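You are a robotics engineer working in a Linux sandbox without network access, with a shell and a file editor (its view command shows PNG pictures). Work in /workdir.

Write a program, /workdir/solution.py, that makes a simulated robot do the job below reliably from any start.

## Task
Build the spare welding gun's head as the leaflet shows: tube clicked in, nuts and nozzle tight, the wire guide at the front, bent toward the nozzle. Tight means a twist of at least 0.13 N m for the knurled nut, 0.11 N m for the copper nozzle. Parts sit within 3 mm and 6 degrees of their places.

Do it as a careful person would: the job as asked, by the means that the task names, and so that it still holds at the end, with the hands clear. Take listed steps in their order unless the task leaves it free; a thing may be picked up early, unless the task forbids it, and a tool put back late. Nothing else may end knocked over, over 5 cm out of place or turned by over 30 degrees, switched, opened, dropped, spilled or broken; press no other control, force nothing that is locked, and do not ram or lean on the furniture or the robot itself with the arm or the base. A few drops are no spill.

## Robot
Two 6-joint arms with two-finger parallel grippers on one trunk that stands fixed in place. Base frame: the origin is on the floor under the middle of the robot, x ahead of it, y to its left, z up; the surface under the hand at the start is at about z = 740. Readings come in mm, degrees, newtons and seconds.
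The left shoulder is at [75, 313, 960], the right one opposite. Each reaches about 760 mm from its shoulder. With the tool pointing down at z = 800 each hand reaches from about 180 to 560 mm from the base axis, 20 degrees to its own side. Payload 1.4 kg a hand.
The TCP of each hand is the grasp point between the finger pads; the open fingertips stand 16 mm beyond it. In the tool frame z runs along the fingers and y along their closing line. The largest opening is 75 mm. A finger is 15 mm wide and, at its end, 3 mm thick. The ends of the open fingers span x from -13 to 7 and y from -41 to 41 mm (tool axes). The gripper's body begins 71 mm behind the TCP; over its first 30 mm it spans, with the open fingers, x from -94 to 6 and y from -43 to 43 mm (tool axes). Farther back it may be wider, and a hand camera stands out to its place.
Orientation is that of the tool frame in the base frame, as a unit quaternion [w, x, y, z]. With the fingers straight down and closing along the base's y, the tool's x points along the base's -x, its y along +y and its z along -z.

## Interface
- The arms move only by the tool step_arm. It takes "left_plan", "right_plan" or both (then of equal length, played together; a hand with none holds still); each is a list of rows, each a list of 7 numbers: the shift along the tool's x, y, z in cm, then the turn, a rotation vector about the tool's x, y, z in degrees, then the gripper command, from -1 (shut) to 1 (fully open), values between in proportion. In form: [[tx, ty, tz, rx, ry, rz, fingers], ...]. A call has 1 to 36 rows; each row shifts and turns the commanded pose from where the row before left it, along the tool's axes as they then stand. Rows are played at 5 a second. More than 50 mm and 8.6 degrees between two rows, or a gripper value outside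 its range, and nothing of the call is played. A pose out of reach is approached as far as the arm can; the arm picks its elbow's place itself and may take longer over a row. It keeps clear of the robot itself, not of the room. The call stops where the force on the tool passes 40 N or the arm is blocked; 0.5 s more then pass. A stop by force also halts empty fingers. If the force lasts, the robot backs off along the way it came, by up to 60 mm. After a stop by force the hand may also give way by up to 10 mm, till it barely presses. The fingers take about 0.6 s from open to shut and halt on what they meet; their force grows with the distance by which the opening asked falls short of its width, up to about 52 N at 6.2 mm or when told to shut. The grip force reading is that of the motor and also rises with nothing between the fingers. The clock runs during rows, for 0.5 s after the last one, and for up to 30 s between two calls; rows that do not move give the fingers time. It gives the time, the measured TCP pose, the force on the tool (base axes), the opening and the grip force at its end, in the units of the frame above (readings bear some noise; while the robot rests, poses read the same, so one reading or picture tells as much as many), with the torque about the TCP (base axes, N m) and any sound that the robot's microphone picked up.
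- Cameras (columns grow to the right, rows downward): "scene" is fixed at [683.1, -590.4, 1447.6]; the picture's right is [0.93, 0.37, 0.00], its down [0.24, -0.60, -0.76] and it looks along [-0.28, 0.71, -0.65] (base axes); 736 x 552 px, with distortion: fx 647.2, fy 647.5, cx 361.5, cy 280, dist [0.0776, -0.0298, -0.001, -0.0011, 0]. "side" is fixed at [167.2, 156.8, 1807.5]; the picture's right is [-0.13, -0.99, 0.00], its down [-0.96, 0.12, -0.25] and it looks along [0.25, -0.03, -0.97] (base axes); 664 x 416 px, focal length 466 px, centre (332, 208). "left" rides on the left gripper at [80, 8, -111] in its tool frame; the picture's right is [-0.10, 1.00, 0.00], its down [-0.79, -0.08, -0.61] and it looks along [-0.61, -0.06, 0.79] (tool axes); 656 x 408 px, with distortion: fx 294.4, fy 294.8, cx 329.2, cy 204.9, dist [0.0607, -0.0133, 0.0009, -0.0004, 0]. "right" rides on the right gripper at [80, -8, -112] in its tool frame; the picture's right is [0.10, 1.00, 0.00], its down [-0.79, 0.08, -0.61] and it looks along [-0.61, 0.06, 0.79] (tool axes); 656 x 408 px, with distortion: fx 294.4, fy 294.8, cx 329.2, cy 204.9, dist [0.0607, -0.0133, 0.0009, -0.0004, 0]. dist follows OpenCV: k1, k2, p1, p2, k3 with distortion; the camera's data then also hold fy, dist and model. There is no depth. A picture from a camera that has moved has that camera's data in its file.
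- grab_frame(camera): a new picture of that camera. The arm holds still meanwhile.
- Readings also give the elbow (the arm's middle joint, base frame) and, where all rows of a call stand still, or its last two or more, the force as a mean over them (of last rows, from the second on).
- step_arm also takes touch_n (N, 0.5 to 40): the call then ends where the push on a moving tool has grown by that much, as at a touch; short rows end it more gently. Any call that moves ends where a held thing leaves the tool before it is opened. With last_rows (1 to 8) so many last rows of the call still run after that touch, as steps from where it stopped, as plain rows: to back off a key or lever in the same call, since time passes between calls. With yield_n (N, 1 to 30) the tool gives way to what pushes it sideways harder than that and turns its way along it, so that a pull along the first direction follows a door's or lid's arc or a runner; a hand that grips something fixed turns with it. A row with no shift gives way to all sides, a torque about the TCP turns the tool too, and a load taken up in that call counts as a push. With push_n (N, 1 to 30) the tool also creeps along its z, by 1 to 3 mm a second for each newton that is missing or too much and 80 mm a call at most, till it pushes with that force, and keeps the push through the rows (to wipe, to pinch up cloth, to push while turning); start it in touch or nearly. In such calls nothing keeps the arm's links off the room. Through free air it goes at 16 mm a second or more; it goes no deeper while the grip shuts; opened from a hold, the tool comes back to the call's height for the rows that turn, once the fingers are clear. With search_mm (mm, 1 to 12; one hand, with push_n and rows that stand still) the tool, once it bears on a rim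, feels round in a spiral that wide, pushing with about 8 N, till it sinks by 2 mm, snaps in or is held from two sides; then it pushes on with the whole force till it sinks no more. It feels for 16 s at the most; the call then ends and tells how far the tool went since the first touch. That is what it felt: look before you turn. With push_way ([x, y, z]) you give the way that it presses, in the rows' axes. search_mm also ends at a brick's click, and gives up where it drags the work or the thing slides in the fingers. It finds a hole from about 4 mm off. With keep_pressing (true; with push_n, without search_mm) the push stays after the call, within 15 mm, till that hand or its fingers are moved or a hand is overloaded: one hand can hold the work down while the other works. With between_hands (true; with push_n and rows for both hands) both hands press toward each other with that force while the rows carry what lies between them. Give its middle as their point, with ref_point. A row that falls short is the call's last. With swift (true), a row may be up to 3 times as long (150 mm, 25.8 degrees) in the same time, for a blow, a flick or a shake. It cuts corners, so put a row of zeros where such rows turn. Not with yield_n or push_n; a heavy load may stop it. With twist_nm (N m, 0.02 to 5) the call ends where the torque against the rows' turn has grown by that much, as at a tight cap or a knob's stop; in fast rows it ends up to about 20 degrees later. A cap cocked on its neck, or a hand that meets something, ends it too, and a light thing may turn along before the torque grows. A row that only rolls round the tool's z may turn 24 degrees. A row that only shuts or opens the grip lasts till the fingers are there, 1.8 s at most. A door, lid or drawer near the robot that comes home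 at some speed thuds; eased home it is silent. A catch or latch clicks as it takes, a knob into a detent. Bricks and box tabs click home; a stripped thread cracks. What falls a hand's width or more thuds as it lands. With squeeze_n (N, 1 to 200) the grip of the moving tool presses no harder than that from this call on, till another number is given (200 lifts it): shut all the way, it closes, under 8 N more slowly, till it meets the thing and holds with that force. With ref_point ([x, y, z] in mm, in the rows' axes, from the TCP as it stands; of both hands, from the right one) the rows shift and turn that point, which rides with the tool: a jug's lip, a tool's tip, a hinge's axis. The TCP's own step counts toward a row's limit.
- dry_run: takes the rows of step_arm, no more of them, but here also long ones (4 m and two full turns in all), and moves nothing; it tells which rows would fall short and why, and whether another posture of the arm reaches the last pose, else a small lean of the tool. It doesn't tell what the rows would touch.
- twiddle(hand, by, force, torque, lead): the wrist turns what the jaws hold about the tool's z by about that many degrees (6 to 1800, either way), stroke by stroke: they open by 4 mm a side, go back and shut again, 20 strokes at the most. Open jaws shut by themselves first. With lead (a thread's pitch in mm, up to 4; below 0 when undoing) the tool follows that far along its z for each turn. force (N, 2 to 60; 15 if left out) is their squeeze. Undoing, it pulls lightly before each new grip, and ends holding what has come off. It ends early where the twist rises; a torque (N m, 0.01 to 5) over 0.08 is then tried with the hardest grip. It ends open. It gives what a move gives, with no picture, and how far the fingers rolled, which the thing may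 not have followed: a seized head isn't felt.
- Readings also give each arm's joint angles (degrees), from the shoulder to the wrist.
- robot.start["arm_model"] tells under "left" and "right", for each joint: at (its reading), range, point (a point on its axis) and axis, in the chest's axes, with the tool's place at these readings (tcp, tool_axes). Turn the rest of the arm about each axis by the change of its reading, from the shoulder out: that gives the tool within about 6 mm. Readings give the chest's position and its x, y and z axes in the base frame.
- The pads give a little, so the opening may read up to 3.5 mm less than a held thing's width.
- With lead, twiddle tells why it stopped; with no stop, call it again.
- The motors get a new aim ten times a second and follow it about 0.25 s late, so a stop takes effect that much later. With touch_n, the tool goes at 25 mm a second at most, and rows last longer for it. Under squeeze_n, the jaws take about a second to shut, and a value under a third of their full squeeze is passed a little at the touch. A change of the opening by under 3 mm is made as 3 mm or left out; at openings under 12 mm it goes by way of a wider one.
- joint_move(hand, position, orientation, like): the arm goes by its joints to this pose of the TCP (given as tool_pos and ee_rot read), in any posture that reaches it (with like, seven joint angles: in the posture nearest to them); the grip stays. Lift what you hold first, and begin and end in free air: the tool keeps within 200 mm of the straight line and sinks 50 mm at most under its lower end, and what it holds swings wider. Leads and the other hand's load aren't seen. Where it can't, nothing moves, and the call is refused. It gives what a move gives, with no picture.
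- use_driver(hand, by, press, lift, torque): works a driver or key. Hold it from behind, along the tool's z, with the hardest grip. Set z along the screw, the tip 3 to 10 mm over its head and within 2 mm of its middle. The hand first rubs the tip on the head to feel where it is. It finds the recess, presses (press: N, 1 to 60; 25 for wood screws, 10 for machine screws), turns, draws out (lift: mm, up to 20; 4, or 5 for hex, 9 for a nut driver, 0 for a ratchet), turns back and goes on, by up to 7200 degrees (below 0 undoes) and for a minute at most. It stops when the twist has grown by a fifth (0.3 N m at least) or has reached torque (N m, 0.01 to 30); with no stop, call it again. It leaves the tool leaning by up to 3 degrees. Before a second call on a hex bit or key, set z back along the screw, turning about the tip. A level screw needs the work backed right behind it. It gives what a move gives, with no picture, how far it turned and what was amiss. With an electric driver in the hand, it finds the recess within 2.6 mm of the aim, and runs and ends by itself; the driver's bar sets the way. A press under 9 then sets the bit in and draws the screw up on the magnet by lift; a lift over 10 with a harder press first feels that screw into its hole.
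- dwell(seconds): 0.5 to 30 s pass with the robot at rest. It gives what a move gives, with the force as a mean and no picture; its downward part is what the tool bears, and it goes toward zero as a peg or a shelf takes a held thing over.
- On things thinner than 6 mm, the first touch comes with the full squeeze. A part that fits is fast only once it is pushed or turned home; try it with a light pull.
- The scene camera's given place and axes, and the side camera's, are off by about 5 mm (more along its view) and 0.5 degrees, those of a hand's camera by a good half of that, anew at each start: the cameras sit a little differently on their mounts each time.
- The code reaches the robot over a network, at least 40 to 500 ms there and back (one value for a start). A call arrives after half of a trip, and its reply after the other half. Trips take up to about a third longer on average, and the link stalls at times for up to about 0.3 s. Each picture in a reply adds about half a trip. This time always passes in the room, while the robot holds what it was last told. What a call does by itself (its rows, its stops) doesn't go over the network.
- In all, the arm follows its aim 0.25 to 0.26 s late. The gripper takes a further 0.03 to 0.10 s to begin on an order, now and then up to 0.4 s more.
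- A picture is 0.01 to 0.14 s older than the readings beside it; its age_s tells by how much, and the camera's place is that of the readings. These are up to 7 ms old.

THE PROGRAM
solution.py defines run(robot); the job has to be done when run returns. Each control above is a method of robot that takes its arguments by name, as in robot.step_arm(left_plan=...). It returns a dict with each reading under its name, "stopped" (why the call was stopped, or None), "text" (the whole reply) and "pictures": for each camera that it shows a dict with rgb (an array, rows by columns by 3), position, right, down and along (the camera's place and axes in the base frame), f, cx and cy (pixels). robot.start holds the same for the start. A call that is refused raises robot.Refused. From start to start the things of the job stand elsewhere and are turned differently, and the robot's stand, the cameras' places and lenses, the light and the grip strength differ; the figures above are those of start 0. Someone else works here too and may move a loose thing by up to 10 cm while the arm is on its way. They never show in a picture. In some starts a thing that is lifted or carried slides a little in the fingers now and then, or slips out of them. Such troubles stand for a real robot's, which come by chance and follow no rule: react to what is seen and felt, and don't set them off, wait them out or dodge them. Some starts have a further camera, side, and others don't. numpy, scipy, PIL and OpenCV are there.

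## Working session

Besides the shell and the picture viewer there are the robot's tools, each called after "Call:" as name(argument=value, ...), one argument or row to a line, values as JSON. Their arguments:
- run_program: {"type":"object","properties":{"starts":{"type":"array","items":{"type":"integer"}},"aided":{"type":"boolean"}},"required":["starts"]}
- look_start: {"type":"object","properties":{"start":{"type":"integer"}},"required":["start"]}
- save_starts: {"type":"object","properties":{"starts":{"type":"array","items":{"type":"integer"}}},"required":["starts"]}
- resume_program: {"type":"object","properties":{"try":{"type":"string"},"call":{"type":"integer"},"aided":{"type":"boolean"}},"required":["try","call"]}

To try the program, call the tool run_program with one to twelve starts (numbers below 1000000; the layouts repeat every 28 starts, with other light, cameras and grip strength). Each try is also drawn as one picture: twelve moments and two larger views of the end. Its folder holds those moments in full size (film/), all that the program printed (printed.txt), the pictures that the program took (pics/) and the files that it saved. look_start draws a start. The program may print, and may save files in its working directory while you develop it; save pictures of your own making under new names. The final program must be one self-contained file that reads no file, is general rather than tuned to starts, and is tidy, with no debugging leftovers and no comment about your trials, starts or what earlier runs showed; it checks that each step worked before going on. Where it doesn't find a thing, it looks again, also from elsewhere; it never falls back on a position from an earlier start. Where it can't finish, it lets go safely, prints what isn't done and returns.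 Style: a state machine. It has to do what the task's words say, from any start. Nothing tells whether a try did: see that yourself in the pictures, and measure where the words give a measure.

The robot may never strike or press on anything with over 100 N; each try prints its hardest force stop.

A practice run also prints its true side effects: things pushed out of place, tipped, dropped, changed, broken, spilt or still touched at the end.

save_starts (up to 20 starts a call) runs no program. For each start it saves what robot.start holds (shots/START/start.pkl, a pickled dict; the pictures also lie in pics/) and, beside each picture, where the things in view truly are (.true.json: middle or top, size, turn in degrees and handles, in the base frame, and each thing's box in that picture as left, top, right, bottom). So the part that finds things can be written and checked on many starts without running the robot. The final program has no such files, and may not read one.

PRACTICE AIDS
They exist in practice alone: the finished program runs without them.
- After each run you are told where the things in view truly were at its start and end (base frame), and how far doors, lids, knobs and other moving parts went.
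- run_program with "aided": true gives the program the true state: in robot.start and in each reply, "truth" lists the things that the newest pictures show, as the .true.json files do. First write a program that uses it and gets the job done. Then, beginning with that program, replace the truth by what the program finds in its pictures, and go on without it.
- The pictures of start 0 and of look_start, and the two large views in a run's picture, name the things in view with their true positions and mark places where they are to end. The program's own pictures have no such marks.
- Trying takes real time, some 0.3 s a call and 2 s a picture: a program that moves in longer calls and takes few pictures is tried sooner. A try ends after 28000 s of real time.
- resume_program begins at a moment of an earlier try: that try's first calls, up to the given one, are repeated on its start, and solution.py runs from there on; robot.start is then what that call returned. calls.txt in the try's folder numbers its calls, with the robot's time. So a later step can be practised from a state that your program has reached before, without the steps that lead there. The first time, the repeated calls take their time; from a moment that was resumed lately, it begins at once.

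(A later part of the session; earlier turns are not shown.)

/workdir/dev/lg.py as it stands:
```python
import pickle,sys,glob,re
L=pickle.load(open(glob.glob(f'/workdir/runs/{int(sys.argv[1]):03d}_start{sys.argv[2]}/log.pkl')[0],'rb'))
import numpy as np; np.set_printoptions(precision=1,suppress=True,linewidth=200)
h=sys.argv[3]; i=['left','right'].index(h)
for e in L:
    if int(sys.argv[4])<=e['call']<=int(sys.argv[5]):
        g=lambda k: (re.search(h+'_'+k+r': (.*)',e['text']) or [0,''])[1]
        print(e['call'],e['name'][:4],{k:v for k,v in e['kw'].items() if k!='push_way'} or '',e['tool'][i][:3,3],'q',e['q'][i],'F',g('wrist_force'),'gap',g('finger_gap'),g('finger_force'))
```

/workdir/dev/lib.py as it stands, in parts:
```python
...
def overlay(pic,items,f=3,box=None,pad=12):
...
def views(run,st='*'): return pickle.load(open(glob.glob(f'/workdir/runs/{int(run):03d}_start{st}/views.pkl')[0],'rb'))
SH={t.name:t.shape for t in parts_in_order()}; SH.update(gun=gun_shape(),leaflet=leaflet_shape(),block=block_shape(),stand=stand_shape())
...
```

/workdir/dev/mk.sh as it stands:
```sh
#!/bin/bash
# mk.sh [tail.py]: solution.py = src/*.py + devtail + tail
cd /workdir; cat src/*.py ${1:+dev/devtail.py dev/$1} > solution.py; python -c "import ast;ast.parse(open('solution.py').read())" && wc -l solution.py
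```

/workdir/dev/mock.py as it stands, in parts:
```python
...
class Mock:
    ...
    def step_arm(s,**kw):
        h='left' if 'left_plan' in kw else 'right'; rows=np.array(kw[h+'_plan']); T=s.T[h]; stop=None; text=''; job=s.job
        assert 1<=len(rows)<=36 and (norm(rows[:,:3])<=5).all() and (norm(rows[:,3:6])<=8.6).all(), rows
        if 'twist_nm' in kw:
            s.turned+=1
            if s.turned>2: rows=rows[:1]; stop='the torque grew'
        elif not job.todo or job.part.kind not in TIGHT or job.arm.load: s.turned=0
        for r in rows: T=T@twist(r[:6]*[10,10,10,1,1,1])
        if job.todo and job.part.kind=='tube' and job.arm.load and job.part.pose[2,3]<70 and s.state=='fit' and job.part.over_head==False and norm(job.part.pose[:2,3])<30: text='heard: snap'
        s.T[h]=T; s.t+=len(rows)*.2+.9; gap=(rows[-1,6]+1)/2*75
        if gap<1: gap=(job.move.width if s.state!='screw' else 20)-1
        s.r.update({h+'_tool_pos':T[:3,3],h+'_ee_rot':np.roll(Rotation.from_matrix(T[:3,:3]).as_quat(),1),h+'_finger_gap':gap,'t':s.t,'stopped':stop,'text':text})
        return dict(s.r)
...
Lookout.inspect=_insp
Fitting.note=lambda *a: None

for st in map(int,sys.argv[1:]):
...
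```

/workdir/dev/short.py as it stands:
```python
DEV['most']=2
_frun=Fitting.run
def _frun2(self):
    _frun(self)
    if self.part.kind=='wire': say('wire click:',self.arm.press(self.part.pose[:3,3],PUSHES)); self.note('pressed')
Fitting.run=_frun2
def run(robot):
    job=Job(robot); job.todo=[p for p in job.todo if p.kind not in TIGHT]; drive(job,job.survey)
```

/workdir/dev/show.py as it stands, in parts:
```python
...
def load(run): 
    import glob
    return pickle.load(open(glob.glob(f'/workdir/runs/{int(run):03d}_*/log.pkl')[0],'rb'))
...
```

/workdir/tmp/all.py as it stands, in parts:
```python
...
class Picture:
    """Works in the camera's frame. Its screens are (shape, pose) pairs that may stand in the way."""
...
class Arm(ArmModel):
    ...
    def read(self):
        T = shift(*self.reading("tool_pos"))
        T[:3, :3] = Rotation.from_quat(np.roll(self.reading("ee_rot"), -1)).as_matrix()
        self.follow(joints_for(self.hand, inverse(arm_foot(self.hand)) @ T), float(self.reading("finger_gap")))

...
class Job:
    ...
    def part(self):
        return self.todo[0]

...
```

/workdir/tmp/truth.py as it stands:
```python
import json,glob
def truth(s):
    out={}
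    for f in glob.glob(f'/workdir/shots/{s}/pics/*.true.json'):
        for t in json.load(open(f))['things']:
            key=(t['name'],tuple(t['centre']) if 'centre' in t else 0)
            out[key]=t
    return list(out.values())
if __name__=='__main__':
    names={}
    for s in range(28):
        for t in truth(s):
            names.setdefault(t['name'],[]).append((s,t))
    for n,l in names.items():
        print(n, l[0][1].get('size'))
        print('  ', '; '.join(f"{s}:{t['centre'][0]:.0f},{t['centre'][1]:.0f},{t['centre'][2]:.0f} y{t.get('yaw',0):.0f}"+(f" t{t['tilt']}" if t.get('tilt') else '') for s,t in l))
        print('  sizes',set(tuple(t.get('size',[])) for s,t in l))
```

Call:
run_program(
  starts=[1],
)

```text
start 1: the program ran to its end; ended at 78 s after 68 calls; force stops 0; side effects: none; picture: runs/036_start1/film.png
truly, at the start (base frame, mm): collimator lens middle [435.0, 195.0, 746.0], turned -94.0 degrees; focus lens middle [666.0, -38.0, 746.0], turned 112.0 degrees; seal frame middle [532.0, 402.0, 744.0], turned -131.0 degrees; cover glass middle [629.0, 257.0, 746.0], turned 87.0 degrees; front plate middle [543.0, 229.0, 752.0], turned -6.0 degrees; guide arm middle [512.0, -112.0, 746.0], turned -154.0 degrees; wire guide middle [611.0, -232.0, 800.0], turned -90.0 degrees; knurled nut middle [450.0, 61.0, 750.0], turned -111.0 degrees; knurled nut middle [446.0, -146.0, 750.0], turned -128.0 degrees; scale tube middle [533.0, -232.0, 783.0], turned -90.0 degrees; copper nozzle middle [409.0, -197.0, 758.0], turned -119.0 degrees; blue work t-shirt middle [546.0, -609.0, 777.0], its own corners (two of the hem, then the upper outer ends) [[447.0, -649.0, 742.0], [540.0, -575.0, 743.0], [455.0, -495.0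, 741.0], [498.0, -665.0, 741.0]], the middle of its top edge [653.0, -506.0, 742.0], 14% lying open
truly, at the end (base frame, mm): collimator lens middle [435.0, 195.0, 746.0], turned -94.0 degrees; focus lens middle [666.0, -38.0, 746.0], turned 112.0 degrees; seal frame middle [532.0, 402.0, 744.0], turned -131.0 degrees; cover glass middle [629.0, 257.0, 746.0], turned 87.0 degrees; front plate middle [543.0, 229.0, 752.0], turned -6.0 degrees; guide arm middle [512.0, -112.0, 746.0], turned -154.0 degrees; wire guide middle [611.0, -232.0, 800.0], turned -90.0 degrees; knurled nut middle [450.0, 61.0, 750.0], turned -111.0 degrees; knurled nut middle [446.0, -146.0, 750.0], turned -128.0 degrees; scale tube middle [533.0, -232.0, 783.0], turned -90.0 degrees; copper nozzle middle [409.0, -197.0, 758.0], turned -119.0 degrees; blue work t-shirt middle [546.0, -609.0, 777.0], its own corners (two of the hem, then the upper outer ends) [[447.0, -649.0, 742.0], [540.0, -575.0, 743.0], [455.0, -495.0, 741.0], [498.0, -665.0, 741.0]], the middle of its top edge [653.0, -506.0, 742.0], 14% lying open
touch [ -7.2  34.2 125.5 -14.7  88.9  -1.9] [-0.1  0.8 -0.4 -0.4 -0.2  0.1] [ 468.8 -349.9    7.5]
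give [0.   0.29 0.18 0.65 0.01 0.  ]
3 F [-1.2  0.   7.9] tau [2.82 1.39 0.53] dq [ 1.8 -0.3  2.2] tip [-0.8 -1.2 -0.3] rot -0.3 
6 F [-2.5 -0.1  9.6] tau [3.27 1.3  0.47] dq [2.6 0.5 3.6] tip [-1.1  0.3 -0.6] rot 0.1 
9 F [-2.   0.8 13.5] tau [4.94 2.48 1.03] dq [3.5 0.9 5.7] tip [-1.9 -1.2 -1. ] rot 0.1 
12 F [-2.2  0.5 15.1] tau [5.47 2.74 1.1 ] dq [4.3 1.4 7.5] tip [-2.3  0.2 -1.3] rot 0.2 
16 F [-3.4  0.8 20.2] tau [7.23 3.48 1.38] dq [5.5 2.2 9.6] tip [-4.4  0.1 -2.2] rot 0.7 
20 F [-4.2  0.3 24.3] tau [8.74 4.18 1.7 ] dq [ 6.2  2.9 12.1] tip [-6.7  1.5 -5.5] rot 1.3 
24 F [-4.2 -0.7 26.5] tau [9.59 4.72 1.94] dq [ 7.3  3.5 14.2] tip [-10.7   1.6  -8.1] rot 2.1 
12 F [-3.2 -0.4 16.5] tau [5.95 2.82 1.15] dq [4.3 1.7 7.1] tip [-2.3  0.8 -1.4] rot 0.5 
0 F [-2.1  0.4  3. ] tau [ 0.67 -0.25 -0.22] dq [ 0.8 -0.4 -0.4] tip [0.1 0.6 0. ] rot -0.0 
touch [ -6.8  27.3 132.3  -4.9  89.3  -1.5] [-0.1  0.3  0.6 -0.5 -0.1 -0.2] [ 404.  -339.9   10.3]
give [0.   0.24 0.15 0.42 0.01 0.  ]
3 F [-2.6  2.1 10.2] tau [2.88 0.98 0.13] dq [0.9 1.  0.9] tip [-0.4 -0.3 -0.5] rot -0.0 
6 F [-0.6  0.1 10.6] tau [3.35 1.92 0.56] dq [1.8 1.3 2.2] tip [-1.   0.1 -0.4] rot -0.0 
9 F [-1.2 -0.8 13.2] tau [4.13 2.28 0.66] dq [2.5 1.5 3.8] tip [-1.2  0.9 -0.7] rot -0.1 
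12 F [-1.6  0.4 15.4] tau [4.71 2.47 0.64] dq [3.2 2.1 4.8] tip [-1.7  0.9 -0.9] rot 0.1 
16 F [-3.   0.7 22.6] tau [6.81 3.35 0.79] dq [4.1 3.1 5.7] tip [-2.6  0.3 -1.1] rot 0.6 
20 F [-1.6  1.  25.9] tau [8.12 4.58 1.29] dq [5.  3.5 7.2] tip [-5.4  0.4 -2.4] rot 1.0 
24 F [-3.9  0.3 25.6] tau [7.61 3.55 0.82] dq [5.5 4.  8.5] tip [-9.6  2.  -5.8] rot 2.0 
12 F [-1.8 -0.7 16.3] tau [5.   2.64 0.69] dq [3.2 2.2 4.7] tip [-1.6  0.8 -0.7] rot 0.1 
0 F [-4.8  2.1  5.1] tau [ 0.7  -1.1  -0.78] dq [ 0.3  0.6 -0.4] tip [ 0.  -0.4 -0.1] rot -0.0
```

```bash
cd /workdir; python - <<'E'
s=open('dev/mock.py').read()
import re
i=s.index("        if job.todo and job.part.kind=='tube'"); j=s.index('\n',i)+1
s=s[:i]+s[j:]
s=s.replace("Fitting.note=lambda *a: None","Fitting.note=lambda *a: None\nArm.press=lambda self,p,f: True")
open('dev/mock.py','w').write(s)
E
dev/mk.sh short.py
```

```text
2090 solution.py
```

Call:
run_program(
  starts=[0,3,14,4],
  aided=true,
)

```text
start 0: the program ran to its end; ended at 499 s after 324 calls; force stops 0; side effects: none; picture: runs/037_start0/film.png
truly, at the start (base frame, mm): collimator lens middle [354.0, 302.0, 746.0], turned 110.0 degrees; focus lens middle [538.0, 261.0, 746.0], turned 149.0 degrees; seal frame middle [503.0, 400.0, 744.0], turned 180.0 degrees; cover glass middle [614.0, 359.0, 746.0], turned 39.0 degrees; front plate middle [368.0, 173.0, 752.0], turned -41.0 degrees; guide arm middle [563.0, 161.0, 746.0], turned 60.0 degrees; wire guide middle [561.0, -182.0, 800.0], turned -90.0 degrees; knurled nut middle [448.0, 187.0, 750.0], turned -75.0 degrees; knurled nut middle [378.0, 87.0, 750.0], turned 177.0 degrees; scale tube middle [483.0, -182.0, 783.0], turned -90.0 degrees; copper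 nozzle middle [397.0, -244.0, 749.0], turned 171.0 degrees; blue work t-shirt middle [496.0, -558.0, 777.0], its own corners (two of the hem, then the upper outer ends) [[398.0, -598.0, 742.0], [491.0, -525.0, 743.0], [405.0, -445.0, 741.0], [448.0, -615.0, 741.0]], the middle of its top edge [603.0, -456.0, 742.0], 14% lying open
truly, at the end (base frame, mm): collimator lens middle [498.0, 68.0, 828.0], turned -90.0 degrees; focus lens middle [498.0, 68.0, 840.0], turned 90.0 degrees; seal frame middle [498.0, 68.0, 850.0], turned 90.0 degrees; cover glass middle [498.0, 68.0, 861.0], turned -90.0 degrees; front plate middle [498.0, 68.0, 879.0], turned -90.0 degrees; guide arm middle [482.0, 67.0, 885.0], turned -90.0 degrees; wire guide middle [467.0, 66.0, 924.0], turned -91.0 degrees; knurled nut middle [448.0, 187.0, 750.0], turned -75.0 degrees; knurled nut middle [378.0, 87.0, 750.0], turned 177.0 degrees; scale tube middle [498.0, 68.0, 909.0], turned -135.0 degrees; copper nozzle middle [397.0, -244.0, 749.0], turned 171.0 degrees; blue work t-shirt middle [496.0, -558.0, 777.0], its own corners (two of the hem, then the upper outer ends) [[398.0, -598.0, 742.0], [491.0, -525.0, 743.0], [405.0, -445.0, 741.0], [448.0, -615.0, 741.0]], the middle of its top edge [603.0, -456.0, 742.0], 14% lying open
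The collimator lens is in its place.
The focus lens is in its place.
The seal frame is in its place.
The cover glass is in its place.
The front plate is in its place.
The scale tube is in its place.
The guide arm is in its place.
The wire guide is in its place.
end: calls 324 t=499.1 real=822 todo 0

start 3: the program ran to its end; ended at 401 s after 262 calls; force stops 0; side effects: none; picture: runs/037_start3/film.png
truly, at the start (base frame, mm): collimator lens middle [618.0, 73.0, 746.0], turned 21.0 degrees; focus lens middle [476.0, 317.0, 746.0], turned -155.0 degrees; seal frame middle [366.0, 237.0, 744.0], turned -48.0 degrees; cover glass middle [568.0, 288.0, 746.0], turned -80.0 degrees; front plate middle [542.0, 188.0, 752.0], turned -142.0 degrees; guide arm middle [370.0, -335.0, 746.0], turned -24.0 degrees; wire guide middle [561.0, -232.0, 800.0], turned -90.0 degrees; knurled nut middle [461.0, 181.0, 750.0], turned -27.0 degrees; knurled nut middle [379.0, 61.0, 750.0], turned -77.0 degrees; scale tube middle [483.0, -232.0, 783.0], turned -90.0 degrees; copper nozzle middle [321.0, -225.0, 758.0], turned -104.0 degrees
truly, at the end (base frame, mm): collimator lens middle [498.0, 18.0, 828.0], turned -90.0 degrees; focus lens middle [498.0, 18.0, 840.0], turned 90.0 degrees; seal frame middle [498.0, 18.0, 850.0], turned -90.0 degrees; cover glass middle [498.0, 18.0, 861.0], turned -90.0 degrees; front plate middle [498.0, 18.0, 879.0], turned 90.0 degrees; guide arm middle [483.0, 18.0, 885.0], turned -90.0 degrees; wire guide middle [467.0, 18.0, 924.0], turned -90.0 degrees; knurled nut middle [461.0, 181.0, 750.0], turned -27.0 degrees; knurled nut middle [379.0, 61.0, 750.0], turned -77.0 degrees; scale tube middle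 [498.0, 18.0, 909.0], turned -136.0 degrees; copper nozzle middle [321.0, -225.0, 758.0], turned -104.0 degrees; blue work t-shirt middle [496.0, -608.0, 777.0], its own corners (two of the hem, then the upper outer ends) [[398.0, -648.0, 742.0], [491.0, -575.0, 743.0], [405.0, -495.0, 741.0], [448.0, -665.0, 741.0]], the middle of its top edge [603.0, -506.0, 742.0], 14% lying open
The collimator lens is in its place.
The focus lens is in its place.
The seal frame is in its place.
The cover glass is in its place.
The front plate is in its place.
The scale tube is in its place.
The guide arm is in its place.
The wire guide is in its place.
end: calls 262 t=401.0 real=635 todo 0

start 14: the program ran to its end; ended at 530 s after 318 calls; force stops 0; side effects: none; picture: runs/037_start14/film.png
truly, at the start (base frame, mm): collimator lens middle [397.0, -111.0, 746.0], turned -1.0 degrees; focus lens middle [591.0, 60.0, 746.0], turned -155.0 degrees; seal frame middle [619.0, -79.0, 744.0], turned 155.0 degrees; cover glass middle [485.0, 61.0, 746.0], turned -47.0 degrees; front plate middle [525.0, 230.0, 752.0], turned 168.0 degrees; guide arm middle [439.0, -186.0, 746.0], turned -116.0 degrees; wire guide middle [561.0, -332.0, 800.0], turned -90.0 degrees; knurled nut middle [373.0, 48.0, 750.0], turned 120.0 degrees; knurled nut middle [347.0, -61.0, 750.0], turned -91.0 degrees; scale tube middle [483.0, -332.0, 783.0], turned -90.0 degrees; copper nozzle middle [410.0, -246.0, 758.0], turned -96.0 degrees
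truly, at the end (base frame, mm): collimator lens middle [498.0, -82.0, 828.0], turned 90.0 degrees; focus lens middle [498.0, -82.0, 840.0], turned -90.0 degrees; seal frame middle [498.0, -82.0, 850.0], turned -90.0 degrees; cover glass middle [498.0, -82.0, 861.0], turned -90.0 degrees; front plate middle [498.0, -82.0, 879.0], turned 90.0 degrees; guide arm middle [483.0, -82.0, 886.0], turned -90.0 degrees; wire guide middle [466.0, -82.0, 924.0], turned -90.0 degrees; knurled nut middle [373.0, 48.0, 750.0], turned 120.0 degrees; knurled nut middle [347.0, -61.0, 750.0], turned -91.0 degrees; scale tube middle [498.0, -82.0, 909.0], turned 1.0 degrees; copper nozzle middle [410.0, -246.0, 758.0], turned -96.0 degrees
[38] Trouble in fit: the collimator lens slipped out of the fingers.
The collimator lens is in its place.
The focus lens is in its place.
The seal frame is in its place.
The cover glass is in its place.
The front plate is in its place.
The scale tube is in its place.
The guide arm is in its place.
The wire guide is in its place.
end: calls 318 t=530.3 real=824 todo 0

start 4: the program ran to its end; ended at 116 s after 67 calls; force stops 0; side effects: none; picture: runs/037_start4/film.png
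truly, at the start (base frame, mm): collimator lens middle [347.0, 443.0, 746.0], turned 79.0 degrees; focus lens middle [199.0, 435.0, 746.0], turned -129.0 degrees; seal frame middle [490.0, 395.0, 744.0], turned 157.0 degrees; cover glass middle [195.0, 580.0, 746.0], turned 153.0 degrees; front plate middle [576.0, 309.0, 752.0], turned 152.0 degrees; guide arm middle [439.0, 125.0, 746.0], turned 139.0 degrees; wire guide middle [632.0, 162.0, 800.0], turned -45.0 degrees; knurled nut middle [230.0, 296.0, 750.0], turned -50.0 degrees; knurled nut middle [321.0, 257.0, 750.0], turned 81.0 degrees; scale tube middle [576.0, 107.0, 783.0], turned -45.0 degrees; copper nozzle middle [579.0, 29.0, 758.0], turned -36.0 degrees; gun leaflet middle [625.0, 516.0, 873.0], turned -47.0 degrees
truly, at the end (base frame, mm): collimator lens middle [347.0, 443.0, 746.0], turned 79.0 degrees; focus lens middle [199.0, 435.0, 746.0], turned -129.0 degrees; seal frame middle [490.0, 395.0, 744.0], turned 157.0 degrees; cover glass middle [195.0, 580.0, 746.0], turned 153.0 degrees; front plate middle [576.0, 309.0, 752.0], turned 152.0 degrees; guide arm middle [439.0, 125.0, 746.0], turned 139.0 degrees; wire guide middle [632.0, 162.0, 800.0], turned -45.0 degrees; knurled nut middle [230.0, 296.0, 750.0], turned -50.0 degrees; knurled nut middle [321.0, 257.0, 750.0], turned 81.0 degrees; scale tube middle [576.0, 107.0, 783.0], turned -45.0 degrees; copper nozzle middle [579.0, 29.0, 758.0], turned -36.0 degrees; gun leaflet middle [625.0, 516.0, 873.0], turned -47.0 degrees
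[22] Trouble in survey: the left arm did not get to its goal.
[44] Trouble in survey: the left arm did not get to its goal.
[66] Trouble in survey: the left arm did not get to its goal.
Not done: collimator lens.
Not done: focus lens.
Not done: seal frame.
Not done: cover glass.
Not done: front plate.
Not done: scale tube.
Not done: guide arm.
Not done: wire guide.
end: calls 67 t=116.2 real=154 todo 8
```

```bash
cd /workdir; head -8 runs/037_start4/trace.txt | cut -c1-200; python dev/lg.py 37 4 left 12 22 | cut -c1-140; for s in 0 3 14; do echo "== $s"; grep -E "press|!!|DOUBT|TROUBLE|click|stopped|inspect" runs/037_start$s/trace.txt | cut -c1-165 | awk '/inspect/{print substr($0,1,70); next}{print}' ; done
```

```text
[0] t=0 SURVEY collimator lens
   [19] !! ed as far as the arm can: row 6 (row 6: the arm would meet the robot's body; short by 10.0 mm and 6.0 degrees)
   [21] !! hed as far as the arm can: row 2 (row 2: the arm would meet the robot's body; short by 9.0 mm and 6.0 degrees)
[22] TROUBLE the left arm did not get to its goal
[22] t=39 RECOVER collimator lens
[22] t=39 SURVEY collimator lens
   [41] !! ed as far as the arm can: row 6 (row 6: the arm would meet the robot's body; short by 10.0 mm and 6.0 degrees)
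   [43] !! hed as far as the arm can: row 1 (row 1: the arm would meet the robot's body; short by 3.0 mm and 3.0 degrees)
12 step  [-138.8   -0.6  312.9] q [-19.7 -11.6  99.7  65.4  90.    0.1] F [0.7, 0.4, 0.9] gap 75.1 0.0
13 grab {'camera': 'right'} [-138.8   -0.6  312.9] q [-19.7 -11.6  99.7  65.4  90.    0.1] F  gap  
14 step  [-140.2   -2.4  312.8] q [-19.6 -11.6  99.7  65.4  90.    0.1] F [0.3, -0.2, 0.5] gap 75.1 0.0
15 step  [-117.1 -126.6  309.8] q [  3.4 -24.7 107.7  76.   90.8   2.7] F [1.5, -0.1, 1.0] gap 75.1 0.1
16 grab {'camera': 'left'} [-117.1 -126.6  309.8] q [  3.4 -24.7 107.7  76.   90.8   2.7] F  gap  
17 step  [-116.2  -25.3  192.3] q [-25.6 -15.6 130.6  44.4  60.  -54.8] F [0.4, 0.2, 0.4] gap 75.1 0.0
18 grab {'camera': 'left'} [-116.2  -25.3  192.3] q [-25.6 -15.6 130.6  44.4  60.  -54.8] F  gap  
19 step  [-102.3  -86.8  175.1] q [ -3.3 -41.  151.   30.4  85.1 -11.6] F [1.5, 0.7, 2.1] gap 75.1 0.0
20 grab {'camera': 'left'} [-102.3  -86.8  175.1] q [ -3.3 -41.  151.   30.4  85.1 -11.6] F  gap  
21 step  [-102.7  -86.9  172.9] q [ -2.6 -41.2 151.3  30.3  85.7 -10.5] F [-0.3, -0.3, -0.4] gap 75.1 0.0
== 0
  inspect [-0.3 -0.3 -0.7 0.3 0.5 -0.2] v21 q0.86 c0.81 [498.0, 68.0, 
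  inspect [-0.5 -0.2 -0.0 -0.1 -0.5 -0.1] v28 q0.88 c0.82 [498.0, 68.0
  inspect [-0.4 -0.1 -0.2 0.0 -0.1 0.5] v36 q0.76 c0.94 [498.0, 68.0, 
  inspect [-0.2 -0.3 -0.4 -0.2 -0.3 0.2] v43 q0.88 c0.78 [498.0, 68.0,
  inspect [-0.2 0.3 -0.4 -0.3 -0.5 -0.3] v48 q0.78 c0.81 [498.0, 68.0,
  [204] press moved [1.2 -1.6 -4.3] rot [-0.8 -0.6 0.0] dq [-0.2 3.2 2.6 5.7 0.1 -0.1] F [2.7 2.0 11.1] gap 13.8
   [205] !! heard: snap
  [205] press moved [1.4 -4.2 -8.3] rot [-1.4 -0.9 0.3] dq [-0.2 5.2 4.1 9.1 0.5 -0.1] F [2.4 2.2 13.7] gap 13.8
  [206] press moved [0.5 -0.2 -1.5] rot [-0.5 -0.5 0.0] dq [-0.2 -0.6 0.4 -0.5 -0.2 0.0] F [-2.5 -1.4 -1.2] gap 13.8
  inspect [1.1 -0.9 -0.1 -0.5 -0.7 -0.0] v55 q0.78 c0.96 [498.0, 68.0,
  inspect [0.4 0.2 0.7 -0.1 -0.1 -0.1] v79 q0.83 c0.78 [483.0, 67.0, 8
  [317] press moved [-1.0 -3.9 -5.9] rot [-1.1 -0.4 0.5] dq [-0.3 2.7 2.3 2.8 -1.3 -0.2] F [3.5 4.0 9.2] gap 12.2
  [318] press moved [0.2 -5.2 -8.5] rot [-1.6 -0.7 0.5] dq [-0.2 4.7 3.4 4.7 -2.0 -0.2] F [1.6 2.5 13.8] gap 12.2
  [319] press moved [-0.3 -6.7 -11.1] rot [-2.0 -0.7 0.7] dq [-0.2 6.8 4.5 6.8 -2.7 -0.2] F [-0.1 0.1 19.5] gap 12.2
  [320] press moved [0.9 -8.7 -14.9] rot [-2.4 -1.2 0.8] dq [-0.3 8.7 5.6 8.6 -3.6 -0.2] F [-3.0 -3.2 20.8] gap 12.2
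  [321] press moved [1.4 -0.6 -1.9] rot [-0.3 -0.5 0.1] dq [-0.2 -0.4 -0.3 -0.2 -0.4 -0.1] F [-1.3 0.5 -0.7] gap 12.2
wire click: False
  [321] pressed off [1.5 0.5 0.3] rot [0.0 -0.2 0.1] lead [-1.0 2.1 5.3] F [-1.3 0.5 -0.7] 
  inspect [0.0 -0.0 -2.3 1.7 -0.1 -0.2] v86 q0.84 c0.91 [467.0, 66.0, 
== 3
  inspect [-0.4 -0.2 0.4 -0.0 -0.2 -0.5] v17 q0.88 c0.91 [498.0, 18.0,
  inspect [-0.2 -0.4 -0.1 -0.0 0.0 0.0] v23 q0.88 c0.85 [498.0, 18.0, 
  inspect [-0.3 0.3 0.1 -0.1 -0.0 -0.0] v28 q0.84 c0.95 [498.0, 18.0, 
  inspect [-0.3 -0.3 -0.2 -0.2 -0.3 -0.1] v34 q0.87 c0.77 [498.0, 18.0
  inspect [0.0 0.1 0.1 0.1 -0.2 -0.7] v40 q0.85 c0.74 [498.0, 18.0, 87
  [183] press moved [0.5 -1.7 -4.6] rot [-0.7 -0.3 0.2] dq [-0.0 3.1 2.1 4.6 -0.0 -0.2] F [-1.3 -1.5 7.5] gap 13.8
  [184] press moved [1.5 -3.9 -6.7] rot [-1.1 -0.6 0.4] dq [-0.0 5.3 3.1 7.3 -0.1 -0.1] F [-0.7 0.1 12.4] gap 13.8
   [185] !! heard: snap
  [185] press moved [1.3 -4.3 -9.9] rot [-1.3 -0.6 0.4] dq [0.0 7.3 4.4 10.3 -0.1 -0.2] F [-1.3 -0.2 18.7] gap 13.8
  [186] press moved [0.2 0.3 -0.7] rot [-0.2 0.0 0.3] dq [0.1 -0.3 -0.1 -0.1 0.3 0.1] F [-0.6 -0.7 -1.1] gap 13.8
  inspect [0.6 -0.9 -0.2 -1.1 -0.6 -0.0] v47 q0.76 c0.99 [498.0, 18.0,
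  inspect [-0.1 -0.1 0.5 0.0 0.2 -0.2] v59 q0.87 c0.74 [482.0, 18.0, 8
  [255] press moved [-0.8 -2.3 -3.4] rot [-0.7 -0.3 0.4] dq [-0.1 3.1 2.2 3.5 -1.4 0.2] F [-4.2 -3.2 7.0] gap 12.2
  [256] press moved [-0.3 -3.9 -5.3] rot [-1.2 -0.3 0.5] dq [0.0 5.1 3.3 5.6 -2.1 0.3] F [0.0 0.4 14.3] gap 12.2
  [257] press moved [-0.1 -5.3 -7.2] rot [-1.6 -0.5 0.4] dq [-0.0 6.9 4.8 7.4 -3.0 0.1] F [-0.6 -0.6 18.0] gap 12.2
  [258] press moved [1.5 -9.3 -12.0] rot [-2.4 -1.0 0.5] dq [-0.1 8.8 5.7 9.3 -3.8 -0.0] F [-2.6 -0.8 23.6] gap 12.2
  [259] press moved [1.5 -1.3 -0.7] rot [-0.4 -0.5 0.2] dq [-0.0 0.0 -0.2 -0.1 -0.1 0.4] F [2.5 3.9 1.6] gap 12.2
wire click: False
  [259] pressed off [1.6 -0.0 -1.6] rot [0.0 -0.4 0.3] lead [-1.4 1.0 1.0] F [2.5 3.9 1.6] 
  inspect [0.5 0.4 -2.3 1.7 -0.2 0.3] v65 q0.85 c0.87 [467.0, 18.0, 92
== 14
   [38] stopped: stopped in row 9 (right hand): the held thing left the tool (c=m)
[38] TROUBLE the collimator lens slipped out of the fingers
  inspect [0.2 0.3 0.1 -0.1 0.4 0.0] v18 q0.88 c0.87 [498.0, -82.0, 82
  inspect [0.1 0.4 -0.2 -0.1 0.4 -0.0] v26 q0.88 c0.79 [498.0, -82.0, 
  inspect [0.1 0.3 -0.3 -0.1 -0.1 0.0] v33 q0.83 c0.98 [498.0, -82.0, 
  inspect [0.2 0.1 -0.3 -0.1 -0.2 0.4] v37 q0.88 c0.81 [498.0, -82.0, 
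  inspect [0.2 0.2 -0.3 -0.1 -0.1 -0.1] v48 q0.87 c0.70 [498.0, -82.0,
  [214] press moved [0.5 -1.1 -2.4] rot [-0.4 -0.2 0.2] dq [0.3 2.9 2.3 3.3 0.1 0.0] F [1.7 1.5 9.7] gap 13.6
   [215] !! heard: snap
  [215] press moved [0.9 -3.4 -4.9] rot [-0.8 -0.3 0.2] dq [0.3 5.0 2.9 5.6 0.2 -0.1] F [-1.3 -1.2 13.9] gap 13.6
  [216] press moved [0.3 -0.4 -0.9] rot [-0.2 0.1 0.1] dq [0.3 -0.2 -0.2 0.1 0.1 -0.0] F [-1.4 -1.2 -1.3] gap 13.6
  inspect [0.8 -0.7 -0.2 -0.9 -0.9 0.0] v54 q0.75 c0.97 [498.0, -82.0,
  inspect [-0.4 0.2 0.5 -0.3 -0.1 -0.0] v72 q0.88 c0.81 [483.0, -82.0,
  [311] press moved [0.5 -1.0 -1.9] rot [-0.5 -0.4 0.0] dq [0.3 3.0 1.7 1.9 -0.1 0.1] F [-1.6 0.8 8.2] gap 12.2
  [312] press moved [0.7 -1.8 -3.0] rot [-0.7 -0.4 0.0] dq [0.4 4.8 2.8 3.1 -0.2 0.1] F [0.2 0.3 14.4] gap 12.2
  [313] press moved [0.7 -3.4 -4.4] rot [-1.3 -0.8 0.1] dq [0.2 6.1 4.8 3.4 -0.6 -0.0] F [-1.3 -0.2 19.1] gap 12.2
  [314] press moved [2.1 -7.4 -8.1] rot [-2.0 -1.2 0.3] dq [0.2 8.0 5.3 4.7 -0.7 0.1] F [1.3 1.3 25.6] gap 12.2
  [315] press moved [0.8 -1.1 -0.8] rot [-0.6 -0.6 0.0] dq [0.2 -0.3 0.2 -0.9 0.1 0.1] F [-1.6 -0.6 0.6] gap 12.2
wire click: False
  [315] pressed off [0.5 -1.5 -1.3] rot [-0.6 -0.1 0.2] lead [-2.9 1.7 1.4] F [-1.6 -0.6 0.6] 
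  inspect [0.1 -0.2 -3.9 2.5 -0.5 0.1] v82 q0.86 c0.91 [466.0, -82.0, 
```

```bash
cd /workdir; for s in 0 3 14; do grep inspect runs/037_start$s/trace.txt | tail -2 | cut -c1-200; python - <<E
import pickle
V=pickle.load(open('/workdir/runs/037_start$s/views.pkl','rb'))
for v in V[-1:]:
    print([(t['name'],t['centre'],t['tilt'],t['foot_top_z'],t['size']) for t in v['readings']['truth'] if t['name'] in('guide arm','wire guide')])
E
done; ls runs/037_start14 runs/037_start14/film; python - <<'E'
exec(open('/workdir/dev/lib.py').read())
ims=[]
for s in (0,3,14):
    v=views(37,s)[-1]; p=Picture(v['data']); it=[(SH[f[0]],f[1]) for f in v['fits'] if f[0]=='wire guide'][-1:]
    ims.append(overlay(p,it,560,pad=50)); print([(f[0][:5],bool(f[2]),round(float(f[3]),2),f[7].round(1)) for f in v['fits'] if f[0]=='guide arm'])
H=max(i.shape[0] for i in ims); cv2.imwrite('/workdir/tmp/a.png',np.hstack([np.pad(i,((0,H-i.shape[0]),(0,4),(0,0))) for i in ims])[...,::-1])
E
```

```text
  inspect [0.4 0.2 0.7 -0.1 -0.1 -0.1] v79 q0.83 c0.78 [483.0, 67.0, 885.0] yaw -90.0 tilt 0 z [879.0, 891.0]
  inspect [0.0 -0.0 -2.3 1.7 -0.1 -0.2] v86 q0.84 c0.91 [467.0, 66.0, 924.0] yaw -91.0 tilt 5 z [871.0, 977.0]
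[('guide arm', [482.0, 67.0, 885.0], 5, [877.0, 894.0], [28.0, 59.0, 12.0]), ('wire guide', [467.0, 66.0, 924.0], 5, [871.0, 977.0], [13.0, 30.0, 104.0])]
  inspect [-0.1 -0.1 0.5 0.0 0.2 -0.2] v59 q0.87 c0.74 [482.0, 18.0, 885.0] yaw -91.0 tilt 0 z [879.0, 891.0]
  inspect [0.5 0.4 -2.3 1.7 -0.2 0.3] v65 q0.85 c0.87 [467.0, 18.0, 924.0] yaw -90.0 tilt 6 z [871.0, 977.0]
[('guide arm', [483.0, 18.0, 885.0], 6, [877.0, 894.0], [28.0, 59.0, 12.0]), ('wire guide', [467.0, 18.0, 924.0], 6, [871.0, 977.0], [13.0, 30.0, 104.0])]
  inspect [-0.4 0.2 0.5 -0.3 -0.1 -0.0] v72 q0.88 c0.81 [483.0, -82.0, 885.0] yaw -90.0 tilt 0 z [879.0, 891.0]
  inspect [0.1 -0.2 -3.9 2.5 -0.5 0.1] v82 q0.86 c0.91 [466.0, -82.0, 924.0] yaw -90.0 tilt 7 z [870.0, 977.0]
[('guide arm', [483.0, -82.0, 886.0], 7, [876.0, 895.0], [28.0, 59.0, 12.0]), ('wire guide', [466.0, -82.0, 924.0], 7, [870.0, 977.0], [13.0, 30.0, 104.0])]
runs/037_start14:
calls.txt
ck_10.pkl
ck_11.pkl
ck_3.pkl
ck_4.pkl
ck_5.pkl
ck_6.pkl
ck_7.pkl
ck_8.pkl
ck_9.pkl
film
film.png
log.pkl
pics
printed.txt
solution.py
trace.txt
views.pkl

runs/037_start14/film:
00_0s.png
01_30s.png
02_58s.png
03_80s.png
04_106s.png
05_140s.png
06_179s.png
07_228s.png
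08_284s.png
09_355s.png
10_450s.png
11_530s.png
[('guide', True, 0.76, array([ 0.1, -0.3,  0.1, -0.1, -0. ,  0.6]))]
[('guide', True, 0.76, array([-0.3, -0.9,  1.8,  0.1,  0.1,  0.8]))]
[('guide', True, 0.76, array([-0.1, -1.4,  1. ,  0.8, -0.1,  0.3]))]
```

View /workdir/tmp/a.png

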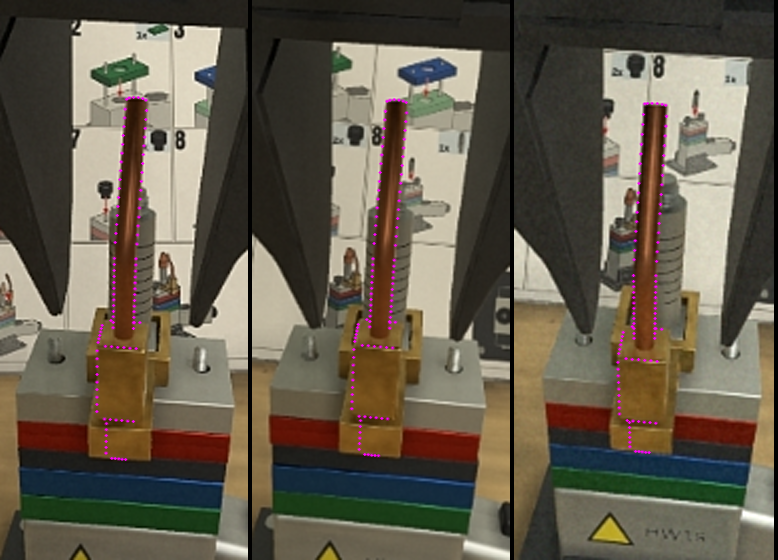

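```bash
cd /workdir; ls; wc -l src/*; ls dev; ls runs 2>/dev/null | tail -5; cat dev/mk.sh
```

```text
dev
pics
runs
shots
solution.py
src
start0
tmp
  158 src/a_geometry.py
  326 src/b_shapes.py
  164 src/c_vision.py
  312 src/d_world.py
  243 src/e_motion.py
  207 src/f_parts.py
  169 src/g_looking.py
  203 src/h_hands.py
  190 src/i_job.py
 1972 total
a1.py
a2.py
a3.py
base.py
c1.py
c2.py
c3.py
c4.py
c5.py
c6.py
c7.py
devtail.py
e1.py
e2.py
e3.py
f1.py
f2.py
fr1.py
fr2.py
full.py
geo.py
k1.py
k2.py
k3.py
k4.py
kinfit.py
kp.py
l1.py
l2.py
l3.py
ledge.py
lg.py
lib.py
mk.sh
mock.py
n1.py
n2.py
n3.py
n4.py
n5.py
n6.py
p1.py
p2.py
p3.py
s1.py
short.py
show.py
t1.py
t2.py
t3.py
vis0.py
w1.py
w2.py
w3.py
w4.py
x1.py
x2.py
x3.py
x4.py
x5.py
x6.py
x7.py
y1.py
y2.py
y3.py
y4.py
y5.py
y6.py
036_start1
037_start0
037_start14
037_start3
037_start4
#!/bin/bash
# mk.sh [tail.py]: solution.py = src/*.py + devtail + tail
cd /workdir; cat src/*.py ${1:+dev/devtail.py dev/$1} > solution.py; python -c "import ast;ast.parse(open('solution.py').read())" && wc -l solution.py
```

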